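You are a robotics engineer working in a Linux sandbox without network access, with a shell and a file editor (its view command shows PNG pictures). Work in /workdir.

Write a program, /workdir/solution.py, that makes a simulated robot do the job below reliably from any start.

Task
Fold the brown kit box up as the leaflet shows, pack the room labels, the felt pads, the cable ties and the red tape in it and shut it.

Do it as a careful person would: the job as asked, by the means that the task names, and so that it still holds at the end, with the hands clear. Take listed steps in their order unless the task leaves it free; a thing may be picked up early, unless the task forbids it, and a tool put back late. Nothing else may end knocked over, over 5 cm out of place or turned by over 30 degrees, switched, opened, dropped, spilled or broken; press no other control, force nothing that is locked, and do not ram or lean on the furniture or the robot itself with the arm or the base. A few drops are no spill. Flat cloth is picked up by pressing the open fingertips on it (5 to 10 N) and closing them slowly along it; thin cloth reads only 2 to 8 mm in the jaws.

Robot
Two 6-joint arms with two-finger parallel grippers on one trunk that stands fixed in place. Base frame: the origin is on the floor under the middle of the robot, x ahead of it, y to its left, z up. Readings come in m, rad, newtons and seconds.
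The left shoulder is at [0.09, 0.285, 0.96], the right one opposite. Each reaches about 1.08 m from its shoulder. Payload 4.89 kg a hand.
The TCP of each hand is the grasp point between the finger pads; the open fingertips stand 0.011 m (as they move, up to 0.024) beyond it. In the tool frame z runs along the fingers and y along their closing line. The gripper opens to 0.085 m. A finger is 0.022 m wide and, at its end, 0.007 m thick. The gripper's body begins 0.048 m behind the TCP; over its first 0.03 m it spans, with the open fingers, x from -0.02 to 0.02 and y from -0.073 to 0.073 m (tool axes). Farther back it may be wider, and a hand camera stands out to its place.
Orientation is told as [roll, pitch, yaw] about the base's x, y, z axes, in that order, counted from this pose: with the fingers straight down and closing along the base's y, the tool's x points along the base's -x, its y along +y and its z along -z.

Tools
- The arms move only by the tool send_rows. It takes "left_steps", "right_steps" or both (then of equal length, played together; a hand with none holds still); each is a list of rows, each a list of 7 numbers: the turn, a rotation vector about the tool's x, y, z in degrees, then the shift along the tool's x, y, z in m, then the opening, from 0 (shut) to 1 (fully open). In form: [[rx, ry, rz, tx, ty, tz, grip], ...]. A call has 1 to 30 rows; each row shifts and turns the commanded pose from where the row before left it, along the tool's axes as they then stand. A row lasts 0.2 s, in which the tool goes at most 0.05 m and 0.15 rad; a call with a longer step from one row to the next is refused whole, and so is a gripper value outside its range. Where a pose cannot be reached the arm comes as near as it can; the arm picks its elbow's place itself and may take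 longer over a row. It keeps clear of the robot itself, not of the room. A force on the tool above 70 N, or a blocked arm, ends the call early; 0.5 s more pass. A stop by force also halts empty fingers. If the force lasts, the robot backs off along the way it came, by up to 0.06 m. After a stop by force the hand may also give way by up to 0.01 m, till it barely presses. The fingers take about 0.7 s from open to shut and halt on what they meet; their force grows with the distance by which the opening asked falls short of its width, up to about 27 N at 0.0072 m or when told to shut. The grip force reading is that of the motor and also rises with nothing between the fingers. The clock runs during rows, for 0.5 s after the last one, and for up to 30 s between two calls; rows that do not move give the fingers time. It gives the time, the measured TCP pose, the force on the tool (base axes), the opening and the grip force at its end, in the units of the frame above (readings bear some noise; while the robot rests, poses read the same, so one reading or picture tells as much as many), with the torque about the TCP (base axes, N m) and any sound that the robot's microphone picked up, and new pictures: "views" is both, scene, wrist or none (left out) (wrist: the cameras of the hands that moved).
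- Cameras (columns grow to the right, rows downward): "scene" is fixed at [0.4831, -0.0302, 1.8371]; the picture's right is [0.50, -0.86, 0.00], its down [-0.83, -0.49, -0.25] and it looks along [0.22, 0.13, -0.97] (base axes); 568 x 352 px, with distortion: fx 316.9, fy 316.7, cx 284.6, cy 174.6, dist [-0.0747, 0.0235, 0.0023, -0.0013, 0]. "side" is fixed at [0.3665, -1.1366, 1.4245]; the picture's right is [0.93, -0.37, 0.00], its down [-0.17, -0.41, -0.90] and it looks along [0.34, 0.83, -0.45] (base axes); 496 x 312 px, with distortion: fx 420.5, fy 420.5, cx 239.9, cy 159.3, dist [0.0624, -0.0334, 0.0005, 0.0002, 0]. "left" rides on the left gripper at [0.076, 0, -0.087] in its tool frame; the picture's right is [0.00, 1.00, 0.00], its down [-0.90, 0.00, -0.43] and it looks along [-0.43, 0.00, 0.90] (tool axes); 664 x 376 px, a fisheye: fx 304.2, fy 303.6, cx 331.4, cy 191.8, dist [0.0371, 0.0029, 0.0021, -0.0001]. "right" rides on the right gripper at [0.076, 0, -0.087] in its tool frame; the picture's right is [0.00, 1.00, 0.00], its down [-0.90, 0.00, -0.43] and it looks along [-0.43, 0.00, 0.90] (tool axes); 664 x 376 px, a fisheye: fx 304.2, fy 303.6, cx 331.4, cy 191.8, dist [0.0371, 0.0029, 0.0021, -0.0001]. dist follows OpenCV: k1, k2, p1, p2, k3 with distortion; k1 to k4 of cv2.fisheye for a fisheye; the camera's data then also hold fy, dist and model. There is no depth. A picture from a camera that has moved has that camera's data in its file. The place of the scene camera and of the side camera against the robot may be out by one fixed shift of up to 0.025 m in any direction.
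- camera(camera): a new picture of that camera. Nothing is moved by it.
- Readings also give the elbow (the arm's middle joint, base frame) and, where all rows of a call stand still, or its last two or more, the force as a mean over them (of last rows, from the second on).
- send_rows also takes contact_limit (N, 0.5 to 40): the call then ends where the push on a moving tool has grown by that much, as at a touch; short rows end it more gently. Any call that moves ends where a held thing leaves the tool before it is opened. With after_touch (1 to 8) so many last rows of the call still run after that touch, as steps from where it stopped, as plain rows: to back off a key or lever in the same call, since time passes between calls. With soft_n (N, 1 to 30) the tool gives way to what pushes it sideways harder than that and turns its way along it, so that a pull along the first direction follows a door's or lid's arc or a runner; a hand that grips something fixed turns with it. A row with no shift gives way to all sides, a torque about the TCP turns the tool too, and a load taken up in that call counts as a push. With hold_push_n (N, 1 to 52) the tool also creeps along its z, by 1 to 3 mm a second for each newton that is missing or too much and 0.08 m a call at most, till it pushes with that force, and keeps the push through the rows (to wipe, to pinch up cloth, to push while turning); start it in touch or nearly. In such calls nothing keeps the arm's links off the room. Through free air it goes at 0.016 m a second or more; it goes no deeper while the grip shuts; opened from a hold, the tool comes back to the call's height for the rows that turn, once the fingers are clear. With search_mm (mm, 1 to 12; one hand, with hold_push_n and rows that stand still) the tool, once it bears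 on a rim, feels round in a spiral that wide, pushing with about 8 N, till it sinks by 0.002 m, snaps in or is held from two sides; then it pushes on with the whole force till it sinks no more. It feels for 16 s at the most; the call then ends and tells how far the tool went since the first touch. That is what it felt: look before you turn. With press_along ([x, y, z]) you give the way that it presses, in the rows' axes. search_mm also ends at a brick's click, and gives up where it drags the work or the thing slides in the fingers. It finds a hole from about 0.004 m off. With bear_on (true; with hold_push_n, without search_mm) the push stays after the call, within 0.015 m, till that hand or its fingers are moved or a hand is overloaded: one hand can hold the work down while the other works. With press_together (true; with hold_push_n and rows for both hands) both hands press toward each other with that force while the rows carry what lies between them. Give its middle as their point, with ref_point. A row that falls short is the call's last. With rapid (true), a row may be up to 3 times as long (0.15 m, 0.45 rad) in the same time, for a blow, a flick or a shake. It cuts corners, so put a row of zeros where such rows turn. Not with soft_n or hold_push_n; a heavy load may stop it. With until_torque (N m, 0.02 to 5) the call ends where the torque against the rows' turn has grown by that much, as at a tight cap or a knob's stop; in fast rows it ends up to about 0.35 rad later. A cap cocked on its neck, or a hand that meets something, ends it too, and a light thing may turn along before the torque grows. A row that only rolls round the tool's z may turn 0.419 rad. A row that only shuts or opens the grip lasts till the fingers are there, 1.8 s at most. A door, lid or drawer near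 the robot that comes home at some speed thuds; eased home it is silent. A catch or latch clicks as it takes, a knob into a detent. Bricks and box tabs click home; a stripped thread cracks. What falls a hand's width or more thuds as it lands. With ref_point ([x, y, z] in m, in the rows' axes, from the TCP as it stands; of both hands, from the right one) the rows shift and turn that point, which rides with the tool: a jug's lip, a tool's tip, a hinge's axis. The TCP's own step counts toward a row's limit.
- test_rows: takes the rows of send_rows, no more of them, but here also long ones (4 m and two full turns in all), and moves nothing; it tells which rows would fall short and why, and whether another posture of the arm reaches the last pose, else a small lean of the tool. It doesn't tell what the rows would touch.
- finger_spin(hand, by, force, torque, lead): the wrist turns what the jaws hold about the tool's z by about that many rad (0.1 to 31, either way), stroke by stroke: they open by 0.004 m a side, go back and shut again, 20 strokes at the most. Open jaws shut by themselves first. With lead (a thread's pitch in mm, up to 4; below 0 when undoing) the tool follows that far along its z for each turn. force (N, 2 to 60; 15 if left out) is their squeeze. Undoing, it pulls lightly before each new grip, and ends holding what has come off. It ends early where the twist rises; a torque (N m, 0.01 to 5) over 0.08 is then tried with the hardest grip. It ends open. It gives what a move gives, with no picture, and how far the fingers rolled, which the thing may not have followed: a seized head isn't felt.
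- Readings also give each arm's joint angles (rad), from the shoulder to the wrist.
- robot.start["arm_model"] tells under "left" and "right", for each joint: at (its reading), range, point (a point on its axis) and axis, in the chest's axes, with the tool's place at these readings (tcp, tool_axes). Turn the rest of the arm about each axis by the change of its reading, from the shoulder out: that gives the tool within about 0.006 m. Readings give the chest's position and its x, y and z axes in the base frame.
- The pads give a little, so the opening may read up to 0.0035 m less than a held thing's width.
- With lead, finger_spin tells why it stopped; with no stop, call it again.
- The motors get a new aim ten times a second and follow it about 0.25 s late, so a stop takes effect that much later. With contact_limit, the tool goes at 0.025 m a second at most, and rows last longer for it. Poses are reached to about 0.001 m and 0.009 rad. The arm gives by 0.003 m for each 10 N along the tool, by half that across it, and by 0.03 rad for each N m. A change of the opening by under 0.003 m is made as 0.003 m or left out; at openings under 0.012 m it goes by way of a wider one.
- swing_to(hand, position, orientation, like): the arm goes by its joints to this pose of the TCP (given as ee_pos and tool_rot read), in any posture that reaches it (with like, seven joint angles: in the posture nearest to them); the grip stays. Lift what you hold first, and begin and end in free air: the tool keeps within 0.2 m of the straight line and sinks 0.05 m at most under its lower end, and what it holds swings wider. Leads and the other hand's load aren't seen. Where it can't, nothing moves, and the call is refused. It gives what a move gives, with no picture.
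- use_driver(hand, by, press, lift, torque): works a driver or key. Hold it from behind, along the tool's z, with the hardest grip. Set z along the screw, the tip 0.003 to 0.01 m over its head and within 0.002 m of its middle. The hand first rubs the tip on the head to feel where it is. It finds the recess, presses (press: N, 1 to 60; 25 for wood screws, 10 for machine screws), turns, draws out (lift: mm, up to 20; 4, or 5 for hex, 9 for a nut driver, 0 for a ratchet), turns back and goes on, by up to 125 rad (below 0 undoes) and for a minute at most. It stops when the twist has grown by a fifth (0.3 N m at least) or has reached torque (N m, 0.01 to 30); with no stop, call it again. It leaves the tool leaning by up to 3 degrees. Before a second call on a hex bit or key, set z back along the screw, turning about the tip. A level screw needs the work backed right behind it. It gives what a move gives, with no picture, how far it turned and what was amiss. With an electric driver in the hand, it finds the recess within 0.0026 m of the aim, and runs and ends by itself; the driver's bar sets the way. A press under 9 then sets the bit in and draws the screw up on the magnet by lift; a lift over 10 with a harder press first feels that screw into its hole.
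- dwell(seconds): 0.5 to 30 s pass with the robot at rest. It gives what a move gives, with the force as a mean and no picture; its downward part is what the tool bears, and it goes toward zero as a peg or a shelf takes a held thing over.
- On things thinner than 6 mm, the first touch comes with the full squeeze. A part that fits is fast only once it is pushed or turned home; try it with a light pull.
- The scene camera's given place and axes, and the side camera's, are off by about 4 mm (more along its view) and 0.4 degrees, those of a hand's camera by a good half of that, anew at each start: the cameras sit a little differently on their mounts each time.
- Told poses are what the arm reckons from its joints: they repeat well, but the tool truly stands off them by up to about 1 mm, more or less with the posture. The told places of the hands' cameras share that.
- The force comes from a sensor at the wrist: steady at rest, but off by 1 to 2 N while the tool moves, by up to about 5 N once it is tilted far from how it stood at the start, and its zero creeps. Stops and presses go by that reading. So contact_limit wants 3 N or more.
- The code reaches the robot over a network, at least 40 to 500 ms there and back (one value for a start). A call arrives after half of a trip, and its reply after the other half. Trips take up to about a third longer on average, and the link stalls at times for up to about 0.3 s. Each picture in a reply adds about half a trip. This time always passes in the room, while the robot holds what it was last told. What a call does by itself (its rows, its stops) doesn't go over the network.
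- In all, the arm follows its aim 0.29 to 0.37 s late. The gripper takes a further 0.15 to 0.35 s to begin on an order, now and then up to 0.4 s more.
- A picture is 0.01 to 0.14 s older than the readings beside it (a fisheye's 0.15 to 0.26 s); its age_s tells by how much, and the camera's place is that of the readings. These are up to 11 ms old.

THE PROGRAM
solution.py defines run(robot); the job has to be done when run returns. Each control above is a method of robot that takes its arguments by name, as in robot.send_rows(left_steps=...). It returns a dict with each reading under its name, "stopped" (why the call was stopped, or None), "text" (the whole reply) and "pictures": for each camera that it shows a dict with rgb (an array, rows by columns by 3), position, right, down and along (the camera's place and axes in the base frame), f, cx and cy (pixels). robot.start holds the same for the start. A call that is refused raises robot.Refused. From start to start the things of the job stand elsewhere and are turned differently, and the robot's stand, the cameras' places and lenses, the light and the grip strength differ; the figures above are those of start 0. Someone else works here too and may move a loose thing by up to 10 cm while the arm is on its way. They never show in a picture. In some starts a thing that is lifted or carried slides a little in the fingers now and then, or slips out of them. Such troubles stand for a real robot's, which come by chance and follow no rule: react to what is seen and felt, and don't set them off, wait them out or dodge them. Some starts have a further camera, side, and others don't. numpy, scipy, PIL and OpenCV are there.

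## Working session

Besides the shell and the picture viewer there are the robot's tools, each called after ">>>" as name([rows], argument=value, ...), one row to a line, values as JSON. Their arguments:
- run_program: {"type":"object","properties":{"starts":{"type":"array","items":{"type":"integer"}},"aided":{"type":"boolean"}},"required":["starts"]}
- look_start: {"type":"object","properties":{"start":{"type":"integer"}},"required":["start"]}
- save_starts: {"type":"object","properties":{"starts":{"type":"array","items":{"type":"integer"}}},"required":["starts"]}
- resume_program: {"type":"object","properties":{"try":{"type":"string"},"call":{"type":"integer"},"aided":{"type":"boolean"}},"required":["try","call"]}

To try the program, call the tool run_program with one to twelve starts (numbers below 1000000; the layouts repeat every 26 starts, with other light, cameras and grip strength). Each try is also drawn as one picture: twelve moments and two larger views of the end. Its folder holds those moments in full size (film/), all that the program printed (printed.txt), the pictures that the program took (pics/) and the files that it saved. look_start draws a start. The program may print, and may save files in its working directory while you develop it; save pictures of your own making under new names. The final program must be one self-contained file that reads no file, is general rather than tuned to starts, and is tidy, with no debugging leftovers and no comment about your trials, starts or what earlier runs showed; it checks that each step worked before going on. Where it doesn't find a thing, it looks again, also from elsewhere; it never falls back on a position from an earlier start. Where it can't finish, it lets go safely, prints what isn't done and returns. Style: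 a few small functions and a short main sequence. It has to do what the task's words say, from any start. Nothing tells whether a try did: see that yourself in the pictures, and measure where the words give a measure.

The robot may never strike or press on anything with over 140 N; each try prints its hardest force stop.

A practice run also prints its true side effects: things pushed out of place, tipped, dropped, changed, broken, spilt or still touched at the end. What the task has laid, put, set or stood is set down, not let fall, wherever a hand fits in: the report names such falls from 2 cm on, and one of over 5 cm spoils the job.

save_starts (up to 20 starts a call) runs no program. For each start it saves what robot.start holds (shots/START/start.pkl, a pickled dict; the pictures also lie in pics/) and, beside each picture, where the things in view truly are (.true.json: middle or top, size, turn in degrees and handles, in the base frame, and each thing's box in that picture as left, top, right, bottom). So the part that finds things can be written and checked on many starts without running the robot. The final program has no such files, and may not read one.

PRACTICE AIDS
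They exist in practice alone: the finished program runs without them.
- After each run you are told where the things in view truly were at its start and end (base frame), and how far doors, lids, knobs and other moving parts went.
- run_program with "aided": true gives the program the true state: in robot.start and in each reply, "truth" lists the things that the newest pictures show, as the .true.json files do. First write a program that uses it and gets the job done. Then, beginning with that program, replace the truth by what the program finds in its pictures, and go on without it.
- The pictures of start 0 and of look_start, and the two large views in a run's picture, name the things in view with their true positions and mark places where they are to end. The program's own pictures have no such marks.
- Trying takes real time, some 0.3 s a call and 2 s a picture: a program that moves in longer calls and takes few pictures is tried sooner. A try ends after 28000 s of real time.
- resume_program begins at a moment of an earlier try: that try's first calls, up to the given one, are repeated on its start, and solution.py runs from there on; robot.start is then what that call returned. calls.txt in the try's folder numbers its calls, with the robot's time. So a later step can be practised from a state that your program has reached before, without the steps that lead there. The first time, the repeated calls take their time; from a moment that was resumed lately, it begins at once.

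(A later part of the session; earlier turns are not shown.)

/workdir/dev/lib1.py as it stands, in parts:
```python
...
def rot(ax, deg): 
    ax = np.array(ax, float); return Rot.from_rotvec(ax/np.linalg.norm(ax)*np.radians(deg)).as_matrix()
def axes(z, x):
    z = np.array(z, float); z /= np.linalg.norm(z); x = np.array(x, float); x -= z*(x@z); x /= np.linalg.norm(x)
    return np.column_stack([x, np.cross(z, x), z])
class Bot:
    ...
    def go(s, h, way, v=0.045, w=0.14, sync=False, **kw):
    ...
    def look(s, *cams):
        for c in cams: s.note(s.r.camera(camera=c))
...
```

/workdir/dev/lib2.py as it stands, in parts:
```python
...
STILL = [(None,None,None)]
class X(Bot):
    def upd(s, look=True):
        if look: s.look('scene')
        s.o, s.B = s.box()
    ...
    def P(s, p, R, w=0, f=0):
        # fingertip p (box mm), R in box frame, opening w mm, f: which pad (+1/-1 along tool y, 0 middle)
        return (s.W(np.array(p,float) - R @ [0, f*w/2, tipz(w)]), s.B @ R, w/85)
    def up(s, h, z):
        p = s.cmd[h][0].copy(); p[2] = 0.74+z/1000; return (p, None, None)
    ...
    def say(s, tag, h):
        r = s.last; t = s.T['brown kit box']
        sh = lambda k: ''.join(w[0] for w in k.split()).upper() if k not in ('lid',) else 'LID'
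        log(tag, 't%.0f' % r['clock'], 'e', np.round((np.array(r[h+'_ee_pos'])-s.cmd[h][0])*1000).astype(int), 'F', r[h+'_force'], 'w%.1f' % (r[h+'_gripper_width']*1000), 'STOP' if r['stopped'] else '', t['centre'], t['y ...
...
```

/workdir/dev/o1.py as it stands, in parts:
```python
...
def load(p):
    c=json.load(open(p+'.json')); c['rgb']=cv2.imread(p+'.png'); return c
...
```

```bash
cd /workdir; ls; ls dev; ls runs | tail -5; cat dev/lib1.py; cat dev/lib2.py
```

```text
dev
pics
runs
shots
solution.py
start0
view
cam.py
e1.py
e2.py
e3.py
e4.py
e5.py
e6.py
e7.py
e8.py
e9.py
lg
lib0.py
lib1.py
lib2.py
ls.py
mont.py
o1.py
o2.py
022_start14
023_start14
024_start14
025_start14
026_start14
import numpy as np, cv2, json, pickle
from scipy.spatial.transform import Rotation as Rot
np.set_printoptions(precision=4, suppress=True, linewidth=200)
R0 = np.diag([-1.0, 1.0, -1.0])
def rpy2R(rpy): return Rot.from_euler('xyz', rpy).as_matrix() @ R0
def R2rpy(R): return Rot.from_matrix(R @ R0.T).as_euler('xyz')
def rot(ax, deg): 
    ax = np.array(ax, float); return Rot.from_rotvec(ax/np.linalg.norm(ax)*np.radians(deg)).as_matrix()
def axes(z, x):
    z = np.array(z, float); z /= np.linalg.norm(z); x = np.array(x, float); x -= z*(x@z); x /= np.linalg.norm(x)
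    return np.column_stack([x, np.cross(z, x), z])
class Bot:
    def __init__(s, robot):
        s.r = robot; s.last = robot.start; s.T = {}
        s.grip = {h: min(1.0, robot.start[h+'_gripper_width']/0.085) for h in ('left','right')}
        s.cmd = {h: s.meas(h) for h in ('left','right')}
        s.note(robot.start)
    def note(s, r):
        for t in r.get('truth') or []: s.T[t['name'].replace('brown kit box ','')] = t
    def meas(s, h): return np.array(s.last[h+'_ee_pos']), rpy2R(s.last[h+'_tool_rot'])
    def rows(s, h, way, v=0.045, w=0.14):
        p, R = s.cmd[h]; out = []
        for (q, Q, g) in way:
            q = p if q is None else np.array(q, float); Q = R if Q is None else Q
            g = s.grip[h] if g is None else g
            rv = Rot.from_matrix(R.T @ Q).as_rotvec()
            n = max(1, int(np.ceil(max(np.linalg.norm(q-p)/v, np.linalg.norm(rv)/w))))
            d = (q-p)/n
            for i in range(n):
                out.append([*np.degrees(rv/n), *(R.T @ d), g])
                R = R @ Rot.from_rotvec(rv/n).as_matrix()
            p = q; s.grip[h] = g
        s.cmd[h] = (p, R)
        return [[float(x) for x in r] for r in out]
    def go(s, h, way, v=0.045, w=0.14, sync=False, **kw):
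        views = kw.pop('views', 'none')
        p, R = s.cmd[h]; g0 = s.grip[h]; T = []
        for (q, Q, g) in way:
            q = p if q is None else np.array(q, float); Q = R if Q is None else Q; g = g0 if g is None else g
            rv = Rot.from_matrix(R.T @ Q).as_rotvec()
            n = max(1, int(np.ceil(max(np.linalg.norm(q-p)/v, np.linalg.norm(rv)/w)-1e-6)))
            T += [(p+(q-p)*i/n, R@Rot.from_rotvec(rv*i/n).as_matrix(), g) for i in range(1,n+1)]
            p, R, g0 = q, Q, g
        while T:
            part, T = T[:29], T[29:]
            s.last = s.r.send_rows(**{h+'_steps': s.rows(h, part, 0.049, 0.149)}, views='none' if T else views, **kw)
            s.note(s.last); st = s.last['stopped']
            if st or 'out of reach' in s.last['text']:
                s.cmd[h] = s.meas(h)
                if st and 'as much as was asked' in st: break
                log('!!', (st or '')[:70], extra(s.last))
                if st and 'held thing left' in st: T = part[int(st.split()[3])-1:] + T
                else: raise SystemExit
        if sync: s.cmd[h] = s.meas(h)
        return s.last
    def feel(s, h, d, f, step=0.001, most=0.02):
        d = np.array(d, float); still = [(None,None,None)]*3
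        f0 = np.array(s.go(h, still)[h+'_force'])
        for k in range(int(most/step)):
            r = s.go(h, [(s.cmd[h][0]+d*step,None,None)]+still)
            F = (f0-r[h+'_force']) @ d
            if F > f: return F
        return None
    def look(s, *cams):
        for c in cams: s.note(s.r.camera(camera=c))
    def ang(s): return {k: t['now'] for k, t in s.T.items() if 'now' in t and abs(t['now']) > 0.5}
    def box(s):
        t = s.T['brown kit box']; return np.array(t['centre'][:2]+[0.74]), rot([0,0,1], t['yaw'])
    def say(s, tag, h):
        r = s.last; t = s.T['brown kit box']
        log(tag, 't%.0f' % r['clock'], 'err', np.round((np.array(r[h+'_ee_pos'])-s.cmd[h][0])*1000,1), 'F', r[h+'_force'], 'w', r[h+'_gripper_width'], 'STOP' if r['stopped'] else '', t['centre'], t['yaw'], t['tilt'], s.ang(), extra(r))
def extra(r):
    return [l for l in r['text'].split('\n') if not l.startswith(('clock','left_','right_','chest','left joints','right joints','stopped in row'))and l.strip()][:3] or ''
def log(*a):
    with open('log.txt','a') as f: print(*a, file=f)
PAN = {  # parent, hinge point, outward direction
 'right side': (None,(96.5,0),(1,0)), 'left side': (None,(-96.5,0),(-1,0)),
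 'right front ear': ('right side',(0,-83.2),(0,-1)), 'right back ear': ('right side',(0,83.2),(0,1)),
 'left front ear': ('left side',(0,-83.2),(0,-1)), 'left back ear': ('left side',(0,83.2),(0,1)),
 'front wall': (None,(0,-86.5),(0,-1)), 'wall top': ('front wall',(0,-141.5),(0,-1)), 'inner wall': ('wall top',(0,-148.3),(0,-1)),
 'back wall': (None,(0,86.5),(0,1)), 'lid': ('back wall',(0,141.5),(0,1)), 'lid flap': ('lid',(0,304.5),(0,1)),
 'right lid wing': ('lid',(92,0),(1,0)), 'left lid wing': ('lid',(-92,0),(-1,0))}
def fk(name, A):
    if name is None: return np.eye(3), np.zeros(3)
    par, p, u = PAN[name]; R, t = fk(par, A)
    Q = rot(np.cross([*u,0],[0,0,1]), A.get(name,0)); p = np.array([*p,1.5])
    return R @ Q, t + R @ (p - Q @ p)
def on(name, A, x, y, z=1.5):
    R, t = fk(name, A); return t + R @ [x,y,z]
def tipz(w): return np.sqrt(57.15**2-(w/2-5.5)**2)-32.8
STILL = [(None,None,None)]
class X(Bot):
    def upd(s, look=True):
        if look: s.look('scene')
        s.o, s.B = s.box()
    def W(s, p): return s.o + s.B @ np.array(p, float)/1000
    def P(s, p, R, w=0, f=0):
        # fingertip p (box mm), R in box frame, opening w mm, f: which pad (+1/-1 along tool y, 0 middle)
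        return (s.W(np.array(p,float) - R @ [0, f*w/2, tipz(w)]), s.B @ R, w/85)
    def up(s, h, z):
        p = s.cmd[h][0].copy(); p[2] = 0.74+z/1000; return (p, None, None)
    def hold(s, h, x, y, z, xd, N=38, z0=3):
        R = axes(z, xd)
        s.go(h, [s.P((x,y,130),R), s.P((x,y,z0+12),R)]+STILL*3); f0 = np.array(s.last[h+'_force'])
        s.go(h, [s.P((x,y,z0-10),R)], v=0.003, contact_limit=4)
        for k in range(3):
            F = np.array(s.last[h+'_force'])-f0; d = (F - [0,0,N])*[0.00025,0.00025,0.00045]
            s.go(h, [(s.cmd[h][0]+d/2,None,None),(s.cmd[h][0]+d,None,None)]+STILL*2)
        s.say('hold', h)
    def release(s, h):
        s.go(h, [(s.cmd[h][0]+[0,0,0.03],None,None), s.up(h,130)]+STILL*2, sync=True)
    def say(s, tag, h):
        r = s.last; t = s.T['brown kit box']
        sh = lambda k: ''.join(w[0] for w in k.split()).upper() if k not in ('lid',) else 'LID'
        log(tag, 't%.0f' % r['clock'], 'e', np.round((np.array(r[h+'_ee_pos'])-s.cmd[h][0])*1000).astype(int), 'F', r[h+'_force'], 'w%.1f' % (r[h+'_gripper_width']*1000), 'STOP' if r['stopped'] else '', t['centre'], t['yaw'], t['tilt'], ' '.join('%s=%.0f' % (sh(k), v) for k, v in s.ang().items() if k not in s.hide), extra(r))
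    hide = ()
    def side(s, h, name, y, xd, edge=151, top=148, pre=6, dwell=10):
        par, p, u = PAN[name]; u = np.array([*u,0.]); p = np.array([*p,1.5]); t = np.cross([0,0,1],u)
        p = p + y*np.abs(t); L = edge - abs(p@u)
        R = axes(-0.05*u-[0,0,1], xd); f = np.sign(R[:,1]@u)
        Z = np.array([0,0,1.])
        pt = lambda r, z: s.P(p+u*r+Z*(z-1.5), R, 85, f)
        arc = lambda a, r, n=0, dz=0: pt(r*np.cos(np.radians(a))+n*np.sin(np.radians(a)), 1.5+dz+r*np.sin(np.radians(a))-n*np.cos(np.radians(a)))
        s.go(h, [pt(L+8,110), pt(L+8,12)])
        for k in range(3):
            s.go(h, [pt(L+7,4), pt(L+6,-3)]+[pt(r,-3) for r in np.linspace(L+3,L-pre,3)]+STILL*2); s.say('edge', h)
            s.go(h, [pt(L-pre,10)]+STILL*3); s.say('lift', h)
            if (s.B@u)@s.last[h+'_force'] > 2.5: break
            s.go(h, [pt(L+8,12)], views='scene'); s.upd(0)
        else: raise SystemError('no lift')
        s.go(h, [arc(a,L-pre,0,-2) for a in range(18,61,6)])
        s.go(h, [arc(a,L-9.5,1.5) for a in np.linspace(70,top,12)]+STILL*2); s.dwell(dwell); s.say('over', h)
        s.go(h, [arc(a,L-9.5,1.5) for a in np.linspace(top,70,7)]+[pt(25,50), pt(25,110)], views='scene'); s.say('free', h)
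    def ear(s, h, sx, sy, w=22):
        def sweep(e, r, z=17):
            c, n = np.cos(np.radians(e)), np.sin(np.radians(e))
            d = np.array([-sx*n, sy*c, 0]); m = np.array([sx*c, sy*n, 0])
            return s.P(np.array([sx*96.5, sy*83.2, z])+r*d+12.5*m, axes(-0.09*c*m-[0,0,1], [sx*np.cos(np.radians(max(e,30))), sy*np.sin(np.radians(max(e,30))), 0]))
        R = axes([0,0,-1], [0,sy,0]); f = -np.sign(R[0,1])*sx
        A = lambda x, y, w, z=17: s.P((sx*x, sy*y, z), R, w, f)
        s.go(h, [sweep(-22,42,100)]+STILL*3+[sweep(-22,42)]+[sweep(e,44) for e in (-10,0,10,20)]+STILL); s.say('ear', h)
        s.go(h, [sweep(e,44-(e-20)*0.2) for e in range(28,93,8)]+STILL); s.say(' e90', h)
        s.go(h, [A(70,94,30), A(74,92,60), A(74,58,60), A(74,58,40), A(98-w,58,w)]+STILL*2, v=0.012); s.dwell(8); s.say(' d', h)
        s.go(h, [A(72,58,45), A(70,58,60)]+STILL*2+[A(70,100,60), A(70,100,60,100)], v=0.02, views='wrist'); s.say('free', h)
    def shift(s, h, x, y, yaw):
        R = axes([0,0,-1], [0,1,0])
        s.go(h, [s.P((108,0,110),R,70), s.P((108,0,25),R,70), s.P((96.5,0,18),R,40)]+STILL*2+[s.P((96.5,0,14),R,0)]+STILL*5); s.say('pinch', h)
        s.o, s.B = np.array([x,y,0.74]), rot([0,0,1], yaw)
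        s.go(h, [s.P((96.5,0,15),R,0)]+STILL, v=0.01, w=0.04); s.say('moved', h)
        s.go(h, [s.P((102,0,20),R,60)]+STILL*3+[s.P((102,0,110),R,60)]); s.say('free', h)
    def park(s, h):
        sy = 1 if h == 'right' else -1
        s.go(h, [s.up(h,150), s.P((30,sy*280,170), axes([0,0,-1],[0,sy,0]))])
    def front(s, h):
        u = np.array([0,-1.,0]); Z = np.array([0,0,1.])
        R = axes(-0.05*u-Z, [1,0,0]); f = np.sign(R[:,1]@u)
        pt = lambda y, z: s.P((0,y,z), R, 85, f)
        s.go(h, [pt(-209,110), pt(-209,12)])
        for k in range(3):
            s.go(h, [pt(-208,4), pt(-207,-3)]+[pt(r,-3) for r in np.linspace(-204,-195,3)]+STILL*2); s.say('edge', h)
            s.go(h, [pt(-195,10)]+STILL*3); s.say('lift', h)
            if (s.B@u)@s.last[h+'_force'] > 2: break
            s.go(h, [pt(-209,12)], views='scene'); s.upd(0)
        else: raise SystemError('no lift')
        arc = lambda a, r, dz=0: pt(-145-r*np.cos(np.radians(a)), 1.5+dz+r*np.sin(np.radians(a)))
        s.go(h, [arc(a,50,-2) for a in range(18,61,6)]+STILL*2); s.say('arc', h)
        s.go(h, [arc(a,52,-1) for a in (68,76,84)]+STILL*2); s.say('arc', h)
        s.go(h, [arc(a,55,-1) for a in (70,55,40)]+[pt(-210,45)], v=0.015); s.say('free', h)
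        V = axes(-Z, [1,0,0])
        pv = lambda y, z, w: s.P((0,y,z), V, w, f)
        s.go(h, [pv(-205,45,70)]+STILL*2+[pv(-205,12,70), pv(-190,12,60), pv(-170,20,40), pv(-155,25,15), pv(-148,26,0)]+STILL*4, v=0.01); s.say('pinch', h)
        def carry(a, g=0):
            t = a/6; R = rot([1,0,0], -t) @ V
            return s.P(np.array([0,-86.5-60.5*np.cos(np.radians(a)), 1.5+60.5*np.sin(np.radians(a))]) - R[:,2]*24.5, R, g)
        for a in (30,60,90):
            s.go(h, [carry(x) for x in np.linspace(a-24,a,5)]+STILL*2); s.say('carry', h)
        s.go(h, [carry(x) for x in (75,60,50)]+[carry(50,50)]+STILL*3+[s.up(h,160)], v=0.015, views='wrist'); s.say('free', h)
    def roll(s, h):
        def pt(y, z, al=30, w=45):
            R = rot([1,0,0], al) @ axes([0,0,-1], [1,0,0]); return s.P((0,y,z), R, w, np.sign(R[1,1]))
        s.go(h, [pt(-175,140), pt(-175,76)]+STILL*2)
        for q in [(-125,82),(-95,85),(-70,80),(-49,68),(-46.7,58,20,44),(-50.4,41.3,5,38),(-55,34,0,33),(-62,28.7,0,26.5),(-70,25,0,18),(-78,23.5,0,10),(-83,23.5,0,0)]:
            s.go(h, [pt(*q)]+STILL*2, v=0.008); s.say(str(q), h)
        s.go(h, STILL*3+[pt(-68,22,0,30)]+STILL*3+[pt(-68,110,0,30)], views='both'); s.say('free', h)
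    def dwell(s, t):
        if t: s.last = s.r.dwell(seconds=t); s.note(s.last)
```

```bash
cd /workdir; cat dev/e7.py; echo ------; cat dev/e8.py; echo -----; cat dev/lg; echo; cat runs/026_start14/calls.txt | cut -c1-150 | tail -60
```

```text
def run(robot):
    b = X(robot); b.upd()
    b.hold('left', 0, -55, [0,0.42,-1], [0,-1,0]); b.upd()
    b.side('right', 'right side', 50, [0,1,0]); b.upd(0)
    b.release('left'); b.park('left')
    b.shift('right', 0.735, -0.06, 180); b.park('right'); b.upd()
    b.hold('left', 0, -55, [0,0.42,-1], [0,-1,0]); b.upd()
    b.side('right', 'left side', 50, [0,1,0]); b.upd(0)
    b.ear('right', 1, 1, 16); b.upd(0)
    b.ear('right', -1, 1, 16); b.upd(0)
    b.park('right'); b.release('left'); b.park('left')
    b.hold('right', 0, 45, [0,-0.42,-1], [0,1,0]); b.upd()
    b.ear('left', 1, -1, 16); b.upd(0)
    b.ear('left', -1, -1, 16); b.upd()
    b.front('left'); b.upd(); b.roll('left')
------
def run(robot):
    b = X(robot); b.upd(); b.look('right'); b.look('left')
    b.front('left'); b.upd(); b.roll('left')
-----
#!/bin/bash
cd /workdir; n=$(ls runs | tail -1 | cut -d_ -f1); for d in runs/${n}_*; do echo $d; cut -c1-${1:-170} $d/log.txt; tail -1 $d/calls.txt | cut -c1-100; done

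35 89.8 s camera
36 90.1 s camera
37 96.7 s send_rows
38 99.5 s send_rows
39 102.4 s send_rows
40 111.0 s dwell
41 114.2 s send_rows
42 114.4 s camera
43 114.6 s camera
44 119.0 s send_rows
45 122.8 s send_rows
46 125.7 s send_rows
47 134.3 s dwell
48 137.5 s send_rows
49 139.7 s send_rows
50 141.4 s send_rows
51 143.4 s send_rows
52 147.3 s send_rows
53 149.0 s send_rows
54 150.5 s send_rows
55 152.1 s send_rows
56 153.6 s send_rows
57 153.8 s camera
58 159.0 s send_rows
59 162.8 s send_rows
60 165.7 s send_rows
61 174.4 s dwell
62 177.6 s send_rows
63 182.0 s send_rows
64 185.7 s send_rows
65 188.7 s send_rows
66 197.3 s dwell
67 200.4 s send_rows
68 200.7 s camera
69 204.5 s send_rows
70 206.7 s send_rows
71 208.2 s send_rows
72 210.9 s send_rows
73 212.7 s send_rows
74 214.5 s send_rows
75 219.4 s send_rows
76 221.5 s send_rows
77 223.7 s send_rows
78 225.8 s send_rows
79 229.5 s send_rows
80 229.7 s camera
81 232.4 s send_rows
82 234.9 s send_rows
83 236.8 s send_rows
84 238.8 s send_rows
85 240.7 s send_rows
86 242.3 s send_rows
87 244.4 s send_rows
88 246.3 s send_rows
89 247.8 s send_rows
90 249.4 s send_rows
91 250.9 s send_rows
92 252.5 s send_rows
93 254.8 s send_rows
94 257.4 s send_rows
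```

```bash
cd /workdir; cat runs/026_start14/log.txt | cut -c1-220 | tail -32; ls runs/026_start14 runs/026_start14/pics runs/026_start14/film; cat shots/14/pics/000_scene.true.json | head -c 5000
```

```text
hold t154 e [ 4  0 18] F [-2.7, 1.3, 36.8] w0.0  [0.731, -0.059, 0.741] 180.0 0 RBE=87 RFE=-1 LFE=-1 RS=80 LS=79 LBE=86 
ear t159 e [-1  0  1] F [-1.8, 0.0, -0.2] w0.0  [0.731, -0.059, 0.741] 180.0 0 RBE=87 RFE=20 LFE=-1 RS=85 LS=79 LBE=86 
 e90 t163 e [1 1 3] F [2.6, 3.0, 3.9] w0.0  [0.731, -0.059, 0.741] 180.0 0 RBE=87 RFE=92 LFE=-1 RS=82 LS=79 LBE=86 
 d t174 e [-1  0  0] F [-0.8, 0.8, -1.2] w25.9  [0.731, -0.059, 0.741] 180.0 0 RBE=87 RFE=148 LFE=-1 RS=89 LS=79 LBE=86 
free t178 e [-1  1  0] F [-0.3, 0.3, -0.6] w59.5  [0.731, -0.059, 0.741] 180.0 0 RBE=87 RFE=88 LFE=-1 RS=80 LS=79 LBE=86 
ear t182 e [0 0 0] F [0.5, 1.1, -0.8] w0.0  [0.731, -0.059, 0.741] 180.0 0 RBE=87 RFE=88 LFE=23 RS=80 LS=85 LBE=86 
 e90 t186 e [-1  0  2] F [-3.2, 1.4, 4.1] w0.0  [0.731, -0.059, 0.741] 180.0 0 RBE=87 RFE=88 LFE=92 RS=80 LS=84 LBE=86 
 d t197 e [ 0  0 -1] F [3.8, 0.0, -2.8] w25.5  [0.731, -0.059, 0.741] 180.0 0 RBE=86 RFE=88 LFE=148 RS=80 LS=92 LBE=85 
free t200 e [0 0 0] F [-0.7, 0.4, -0.9] w59.8  [0.731, -0.059, 0.741] 180.0 0 RBE=86 RFE=88 LFE=88 RS=80 LS=80 LBE=85 
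edge t207 e [1 5 3] F [0.2, 13.4, 4.4] w85.8  [0.731, -0.059, 0.741] 180.0 0 RBE=86 RFE=88 LFE=88 RS=80 LS=80 LBE=85 
lift t208 e [0 4 0] F [0.2, 11.3, -0.6] w85.8  [0.731, -0.06, 0.741] 180.0 0 FW=2 WT=4 RBE=86 RFE=88 LFE=88 IW=4 RS=80 LS=80 LBE=85 
arc t211 e [0 3 4] F [0.1, 9.4, 7.7] w85.8  [0.731, -0.06, 0.741] 180.0 0 WT=16 RBE=86 RFE=88 LFE=88 IW=45 RS=80 LS=80 LBE=85 
arc t213 e [0 1 3] F [-0.5, 3.8, 4.1] w85.8  [0.731, -0.06, 0.741] 180.0 0 WT=15 RBE=86 RFE=88 LFE=88 IW=70 RS=80 LS=80 LBE=85 
free t214 e [ 0  0 -1] F [-0.6, 0.3, -1.0] w85.1  [0.731, -0.06, 0.741] 180.0 0 WT=4 RBE=86 RFE=88 LFE=88 IW=34 RS=80 LS=80 LBE=85 
pinch t219 e [ 0 -1  0] F [0.0, -2.6, -0.7] w2.8  [0.731, -0.06, 0.741] 180.0 0 FW=5 WT=14 RBE=86 RFE=88 LFE=88 IW=70 RS=80 LS=80 LBE=85 
carry t222 e [-1 -1 -2] F [1.5, -4.1, -6.4] w2.8  [0.731, -0.06, 0.742] -180.0 0 FW=33 WT=9 RBE=86 RFE=88 LFE=88 IW=52 RS=80 LS=80 BW=1 LBE=85 
carry t224 e [-1  0  0] F [-1.1, -0.5, -7.2] w2.8  [0.731, -0.06, 0.744] -180.0 2 FW=59 WT=5 RBE=86 RFE=88 LFE=88 IW=34 RS=80 LS=80 BW=2 LBE=85 
carry t226 e [0 1 0] F [-3.5, 3.6, -6.4] w2.8  [0.731, -0.06, 0.744] -180.0 2 FW=88 WT=1 RBE=86 RFE=89 LFE=89 IW=15 RS=80 LS=80 BW=2 LBE=85 
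free t230 e [0 1 0] F [-0.7, 0.1, -1.0] w50.4  [0.731, -0.06, 0.741] -180.0 0 FW=42 WT=5 RBE=86 RFE=88 LFE=88 IW=36 RS=80 LS=80 LBE=85 
(-125, 82) t235 e [0 1 0] F [0.2, 0.3, -1.3] w45.5  [0.731, -0.06, 0.741] -180.0 0 FW=54 WT=5 RBE=86 RFE=88 LFE=88 IW=39 RS=80 LS=80 LBE=85 
(-95, 85) t237 e [0 1 1] F [1.0, 0.6, -0.6] w45.5  [0.731, -0.06, 0.741] -180.0 0 FW=71 WT=6 RBE=86 RFE=88 LFE=88 IW=44 RS=80 LS=80 LBE=85 
(-70, 80) t239 e [0 1 1] F [1.3, 1.0, 0.0] w45.5  [0.731, -0.06, 0.741] -180.0 0 FW=85 WT=8 RBE=86 RFE=89 LFE=88 IW=49 RS=80 LS=80 LBE=85 
(-49, 68) t241 e [0 1 2] F [-0.6, 1.8, 1.7] w45.8  [0.731, -0.06, 0.741] -180.0 0 FW=93 WT=13 RBE=86 RFE=106 LFE=105 IW=63 RS=80 LS=80 LBE=85 
(-46.7, 58, 20, 44) t242 e [0 1 3] F [0.6, 0.9, 4.1] w44.1  [0.731, -0.06, 0.741] -180.0 0 FW=93 WT=16 RBE=86 RFE=106 LFE=105 IW=76 RS=80 LS=80 LBE=85 
(-50.4, 41.3, 5, 38) t244 e [ 0 -2 16] F [-5.0, -4.0, 28.1] w41.3  [0.731, -0.06, 0.741] -180.0 0 FW=92 WT=10 RBE=86 RFE=104 LFE=104 IW=86 RS=80 LS=80 LBE=85 
(-55, 34, 0, 33) t246 e [ 0 -4 19] F [-8.1, -5.7, 33.2] w42.0  [0.731, -0.06, 0.741] -180.0 0 FW=92 WT=7 RBE=86 RFE=102 LFE=102 IW=94 RS=82 LS=82 LBE=85 
(-62, 28.7, 0, 26.5) t248 e [ 0 -4 25] F [-12.6, -1.2, 45.5] w32.9  [0.731, -0.06, 0.741] -180.0 0 FW=92 WT=7 RBE=86 RFE=101 LFE=100 IW=98 RS=83 LS=83 LBE=85 
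!! stopped in row 3 (left hand): the held thing left the tool; the comman 
(-70, 25, 0, 18) t251 e [ 0 -1  4] F [-1.1, -0.8, 7.4] w19.9  [0.731, -0.06, 0.741] -180.0 0 FW=90 WT=32 RBE=86 RFE=90 LFE=90 IW=125 RS=87 LS=87 LBE=85 
(-78, 23.5, 0, 10) t252 e [ 0 -1  3] F [-0.1, -1.2, 4.4] w14.7  [0.731, -0.058, 0.741] 180.0 0 FW=90 WT=43 RBE=86 RFE=90 LFE=90 IW=124 RS=87 LS=87 LBE=85 
(-83, 23.5, 0, 0) t255 e [0 1 1] F [0.6, 3.6, 2.1] w9.1  [0.731, -0.059, 0.741] -180.0 0 FW=90 WT=57 RBE=86 RFE=90 LFE=90 IW=122 RS=88 LS=88 LBE=85 
free t257 e [1 0 0] F [-0.6, -0.3, -0.6] w30.1  [0.732, -0.056, 0.741] -180.0 0 FW=52 WT=28 RBE=86 RFE=88 LFE=88 IW=72 RS=84 LS=82 LBE=85 
runs/026_start14:
calls.txt
film
film.png
log.txt
pics
printed.txt
solution.py

runs/026_start14/film:
00_87s.png
01_102s.png
02_114s.png
03_123s.png
04_141s.png
05_154s.png
06_174s.png
07_197s.png
08_213s.png
09_226s.png
10_242s.png
11_258s.png

runs/026_start14/pics:
058_right.json
058_right.png
059_scene.json
059_scene.png
060_right.json
060_right.png
067_right.json
067_right.png
078_scene.json
078_scene.png
085_left.json
085_left.png
092_left.json
092_left.png
093_scene.json
093_scene.png
106_left.json
106_left.png
107_scene.json
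107_scene.png
122_left.json
122_left.png
122_scene.json
122_scene.png
{"time_s": 0.0, "things": [{"name": "brown kit box", "centre": [0.792, -0.118, 0.741], "size": [0.193, 0.173, 0.003], "yaw": 177.0, "tilt": 0, "foot_top_z": [0.74, 0.743], "box": [268, 111, 344, 181]}, {"name": "room labels", "centre": [0.895, 0.31, 0.753], "size": [0.07, 0.045, 0.018], "yaw": -87.0, "tilt": 0, "foot_top_z": [0.744, 0.762], "box": [165, 180, 192, 204]}, {"name": "brown kit box inside", "top": [0.791, -0.12, 0.743], "size": [0.166, 0.136], "yaw": 177.0}, {"name": "felt pads", "centre": [0.828, 0.255, 0.754], "size": [0.055, 0.045, 0.02], "yaw": -95.0, "tilt": 0, "foot_top_z": [0.744, 0.764], "box": [192, 187, 215, 210]}, {"name": "cable ties", "centre": [0.7, 0.295, 0.753], "size": [0.08, 0.03, 0.018], "yaw": -88.0, "tilt": 0, "foot_top_z": [0.744, 0.762], "box": [201, 227, 229, 251]}, {"name": "red tape", "centre": [0.767, 0.32, 0.753], "size": [0.054, 0.054, 0.019], "yaw": -90.0, "tilt": 0, "foot_top_z": [0.744, 0.763], "box": [187, 217, 206, 236]}, {"name": "brown kit box right back ear", "centre": [0.662, -0.224, 0.741], "handles": [[0.665, -0.247, 0.741]], "moves": "turns", "axis": [-1.0, 0.06, 0.0], "pivot": [0.662, -0.195, 0.741], "now": 0.0, "shut_open": [90.0, 0.0], "box": [343, 146, 365, 167]}, {"name": "brown kit box right side", "centre": [0.668, -0.112, 0.741], "moves": "turns", "axis": [0.06, 1.0, 0.0], "pivot": [0.695, -0.113, 0.741], "now": 0.0, "shut_open": [90.0, 0.0], "box": [301, 155, 353, 194]}, {"name": "brown kit box right lid wing", "centre": [0.666, -0.339, 0.741], "handles": [[0.647, -0.351, 0.741]], "moves": "turns", "axis": [0.06, 1.0, 0.0], "pivot": [0.687, -0.336, 0.741], "now": 0.0, "shut_open": [90.0, 0.0], "box": [358, 122, 397, 148]}, {"name": "brown kit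 box right front ear", "centre": [0.674, 0.001, 0.741], "handles": [[0.679, 0.023, 0.741]], "moves": "turns", "axis": [1.0, -0.06, 0.0], "pivot": [0.672, -0.028, 0.741], "now": -0.0, "shut_open": [90.0, 0.0], "box": [286, 181, 310, 201]}, {"name": "goods tray", "centre": [0.8, 0.285, 0.746], "size": [0.17, 0.27, 0.012], "yaw": -90.0, "tilt": 0, "foot_top_z": [0.74, 0.752], "box": [157, 164, 246, 258]}]}
```

View /workdir/runs/026_start14/film.png

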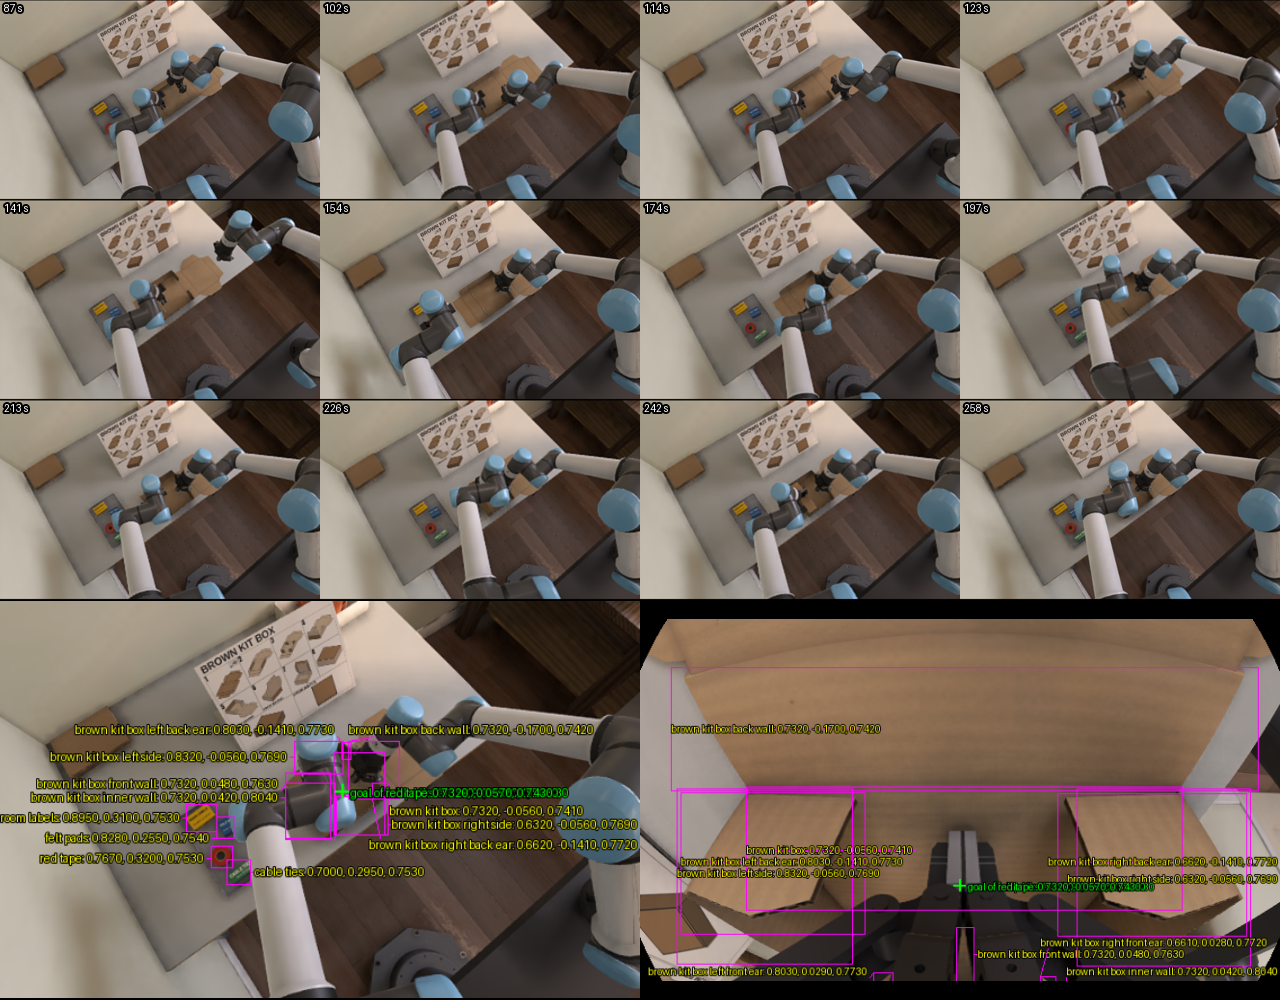

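View /workdir/runs/026_start14/pics/122_left.png

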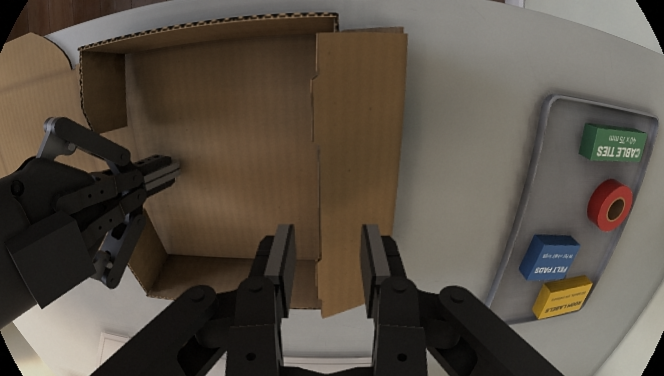

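```bash
cd /workdir; ls view | head -50; python3 - <<'E'
import json
d=json.load(open('shots/14/pics/000_scene.true.json'))
import glob
seen={}
for f in glob.glob('shots/14/pics/*.true.json'):
    for t in json.load(open(f))['things']:
        seen[t['name']]=t
for k,t in seen.items(): print(k,{a:t[a] for a in t if a in('shut_open','handles','pivot')})
E
```

```text
a.png
m0.png
m1.png
m2.png
brown kit box {}
room labels {}
brown kit box inside {}
felt pads {}
cable ties {}
red tape {}
brown kit box right back ear {'handles': [[0.665, -0.247, 0.741]], 'pivot': [0.662, -0.195, 0.741], 'shut_open': [90.0, 0.0]}
brown kit box right side {'pivot': [0.695, -0.113, 0.741], 'shut_open': [90.0, 0.0]}
brown kit box right lid wing {'handles': [[0.647, -0.351, 0.741]], 'pivot': [0.687, -0.336, 0.741], 'shut_open': [90.0, 0.0]}
brown kit box right front ear {'handles': [[0.679, 0.023, 0.741]], 'pivot': [0.672, -0.028, 0.741], 'shut_open': [90.0, 0.0]}
goods tray {}
```

```bash
cd /workdir; cat > dev/e10.py <<'E'
def run(robot):
    b = X(robot); b.grip['left']=0; b.upd(); b.look('left'); b.say('start','left')
    for k in range(8):
        b.go('left', [(b.cmd['left'][0]+[0,0,-0.003],None,0)]+STILL*3); b.say('down', 'left')
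        if b.last['left_force'][2] > 50: break
    b.go('left', [(None,None,0.3)]+STILL*4); b.say('open', 'left')
    b.go('left', [b.up('left',160)], views='both'); b.say('free', 'left')
E
cat dev/lib1.py dev/lib2.py dev/e10.py > solution.py
```

```text
(no output)
```

>>> resume_program(try="026_start14", call=93, aided=true)

```text
start 14: the program ran to its end; ended at 272 s after 12 calls; force stops 0; side effects: sundries box is still touched; picture: runs/027_start14/film.png
truly, at the start (base frame, m): brown kit box middle [0.792, -0.118, 0.741], turned 177.0 degrees; room labels middle [0.895, 0.31, 0.753], turned -87.0 degrees; brown kit box inside top [0.791, -0.12, 0.743], turned 177.0 degrees; felt pads middle [0.828, 0.255, 0.754], turned -95.0 degrees; cable ties middle [0.7, 0.295, 0.753], turned -88.0 degrees; red tape middle [0.767, 0.32, 0.753], turned -90.0 degrees; brown kit box right back ear middle [0.662, -0.224, 0.741], turned to 0.0 degrees (shut 90.0, open 0.0); brown kit box right side middle [0.668, -0.112, 0.741], turned to 0.0 degrees (shut 90.0, open 0.0); brown kit box right lid wing middle [0.666, -0.339, 0.741], turned to 0.0 degrees (shut 90.0, open 0.0); brown kit box right front ear middle [0.674, 0.001, 0.741], turned to -0.0 degrees (shut 90.0, open 0.0); goods tray middle [0.8, 0.285, 0.746], turned -90.0 degrees
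truly, at the end (base frame, m): brown kit box middle [0.732, -0.052, 0.741], turned -180.0 degrees; room labels middle [0.895, 0.31, 0.753], turned -87.0 degrees; brown kit box inside top [0.732, -0.054, 0.743], turned -180.0 degrees; felt pads middle [0.828, 0.255, 0.754], turned -95.0 degrees; cable ties middle [0.7, 0.295, 0.753], turned -88.0 degrees; red tape middle [0.767, 0.32, 0.753], turned -90.0 degrees; brown kit box back wall middle [0.732, -0.166, 0.741], turned to 0.0 degrees (shut 90.0, open 0.0); brown kit box right back ear middle [0.662, -0.138, 0.772], turned to 86.3 degrees (shut 90.0, open 0.0); brown kit box left back ear middle [0.803, -0.138, 0.773], turned to 85.1 degrees (shut 90.0, open 0.0); brown kit box inner wall middle [0.731, 0.043, 0.802], turned to 71.5 degrees (shut 90.0, open 0.0); brown kit box right side middle [0.632, -0.053, 0.769], turned to 84.0 degrees (shut 90.0, open 0.0); brown kit box left side middle [0.832, -0.052, 0.769], turned to 82.5 degrees (shut 90.0, open 0.0); brown kit box wall top middle [0.731, 0.068, 0.789], turned to 34.0 degrees (shut 90.0, open 0.0); brown kit box front wall middle [0.731, 0.051, 0.763], turned to 52.3 degrees (shut 90.0, open 0.0); brown kit box right front ear middle [0.661, 0.032, 0.772], turned to 88.1 degrees (shut 90.0, open 0.0); brown kit box left front ear middle [0.802, 0.032, 0.773], turned to 87.8 degrees (shut 90.0, open 0.0)
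truly, parts that move: brown kit box right back ear turns from 90 (shut) to 0 (open) degrees: 0 at the start, 0 to 86.7 on the way, 86.3 at the end; brown kit box right side turns from 90 (shut) to 0 (open) degrees: 0 at the start, 0 to 88.8 on the way, 84 at the end; brown kit box right lid wing turns from 90 (shut) to 0 (open) degrees: 0 at the start, 0 to 0.1 on the way, 0 at the end; brown kit box right front ear turns from 90 (shut) to 0 (open) degrees: -0 at the start, -0.6 to 147.8 on the way, 88.1 at the end; brown kit box front wall turns from 90 (shut) to 0 (open) degrees: 0.2 at the start, -0.1 to 92.8 on the way, 52.3 at the end; brown kit box wall top turns from 90 (shut) to 0 (open) degrees: 0 at the start, 0 to 61.4 on the way, 34 at the end; brown kit box left front ear turns from 90 (shut) to 0 (open) degrees: -0.8 at the start, -0.8 to 148.5 on the way, 87.8 at the end; brown kit box inner wall turns from 90 (shut) to 0 (open) degrees: 0 at the start, 0 to 125.9 on the way, 71.5 at the end
```

```bash
cd /workdir; dev/lg 260
```

```text
runs/027_start14
start t255 e [0 0 0] F [0.6, 3.6, 2.1] w9.1  [0.732, -0.059, 0.741] 180.0 0 WT=58 IW=122 FW=90 LFE=90 RFE=90 RBE=86 LBE=85 RS=88 LS=88 
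down t257 e [0 0 3] F [-0.4, 3.4, 6.6] w9.1  [0.732, -0.059, 0.741] 180.0 0 WT=59 IW=121 FW=90 LFE=90 RFE=90 RBE=86 LBE=85 RS=88 LS=88 
down t258 e [0 0 6] F [-2.6, 4.4, 13.7] w9.1  [0.732, -0.059, 0.741] 180.0 0 WT=59 IW=120 FW=90 LFE=90 RFE=90 RBE=86 LBE=85 RS=88 LS=88 
down t260 e [0 0 9] F [-3.8, 5.0, 18.6] w9.1  [0.732, -0.059, 0.741] 180.0 0 WT=60 IW=120 FW=90 LFE=90 RFE=90 RBE=86 LBE=85 RS=88 LS=88 
down t261 e [ 0  0 12] F [-6.0, 5.8, 24.7] w9.1  [0.732, -0.059, 0.741] 180.0 0 WT=60 IW=120 FW=90 LFE=90 RFE=90 RBE=86 LBE=85 RS=88 LS=88 
down t263 e [ 0 -1 15] F [-7.1, 6.8, 30.5] w9.1  [0.732, -0.059, 0.741] 180.0 0 WT=60 IW=119 FW=90 LFE=90 RFE=90 RBE=86 LBE=85 RS=88 LS=88 
down t264 e [ 1  0 16] F [-7.4, 7.3, 33.4] w9.1  [0.732, -0.06, 0.741] 180.0 0 WT=61 IW=119 FW=90 LFE=90 RFE=90 RBE=86 LBE=85 RS=88 LS=88 
down t266 e [ 1 -1 16] F [-7.0, 7.8, 34.0] w9.1  [0.732, -0.06, 0.741] 180.0 0 WT=61 IW=118 FW=90 LFE=90 RFE=90 RBE=86 LBE=85 RS=88 LS=88 
down t268 e [ 2  0 17] F [-5.2, 6.0, 34.2] w9.1  [0.732, -0.06, 0.741] 180.0 0 WT=61 IW=118 FW=90 LFE=90 RFE=90 RBE=86 LBE=85 RS=88 LS=88 
open t271 e [ 1 -1 17] F [-0.2, -1.4, 0.9] w25.5  [0.732, -0.06, 0.741] 180.0 0 WT=53 IW=113 FW=90 LFE=90 RFE=90 RBE=86 LBE=85 RS=88 LS=88 
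free t272 e [-1  1 -1] F [0.0, 0.3, -0.9] w25.2  [0.732, -0.052, 0.741] -180.0 0 WT=34 IW=72 FW=52 LFE=88 RFE=88 RBE=86 LBE=85 RS=84 LS=82 
105 272.2 s send_rows
```

```bash
cd /workdir; cat > dev/e10.py <<'E'
def run(robot):
    b = X(robot); b.grip['left']=0; b.upd(); b.look('left'); b.say('start','left')
    b.hide=('right back ear','left back ear')
    def pt(z, al, w=12, y=-82):
        R = rot([0,1,0], al) @ axes([0,0,-1], [1,0,0]); return b.P((0,y,z), R, w)
    b.go('left', [pt(26,0)]+STILL*4); b.say('loose', 'left')
    b.go('left', [pt(27,20), pt(28,40)]+STILL*2); b.say('lean', 'left')
    for z in np.arange(24,0,-2.5):
        b.go('left', [pt(z,40)]+STILL*3); b.say('down %.0f' % z, 'left')
        if b.last['left_force'][2] > 45: break
    b.look('side')
    b.go('left', [pt(30,40), pt(30,40,30)]+STILL*4); b.say('open', 'left')
    b.go('left', [pt(30,0,30), b.up('left',160)], views='both'); b.say('free', 'left')
E
cat dev/lib1.py dev/lib2.py dev/e10.py > solution.py
```

```text
(no output)
```

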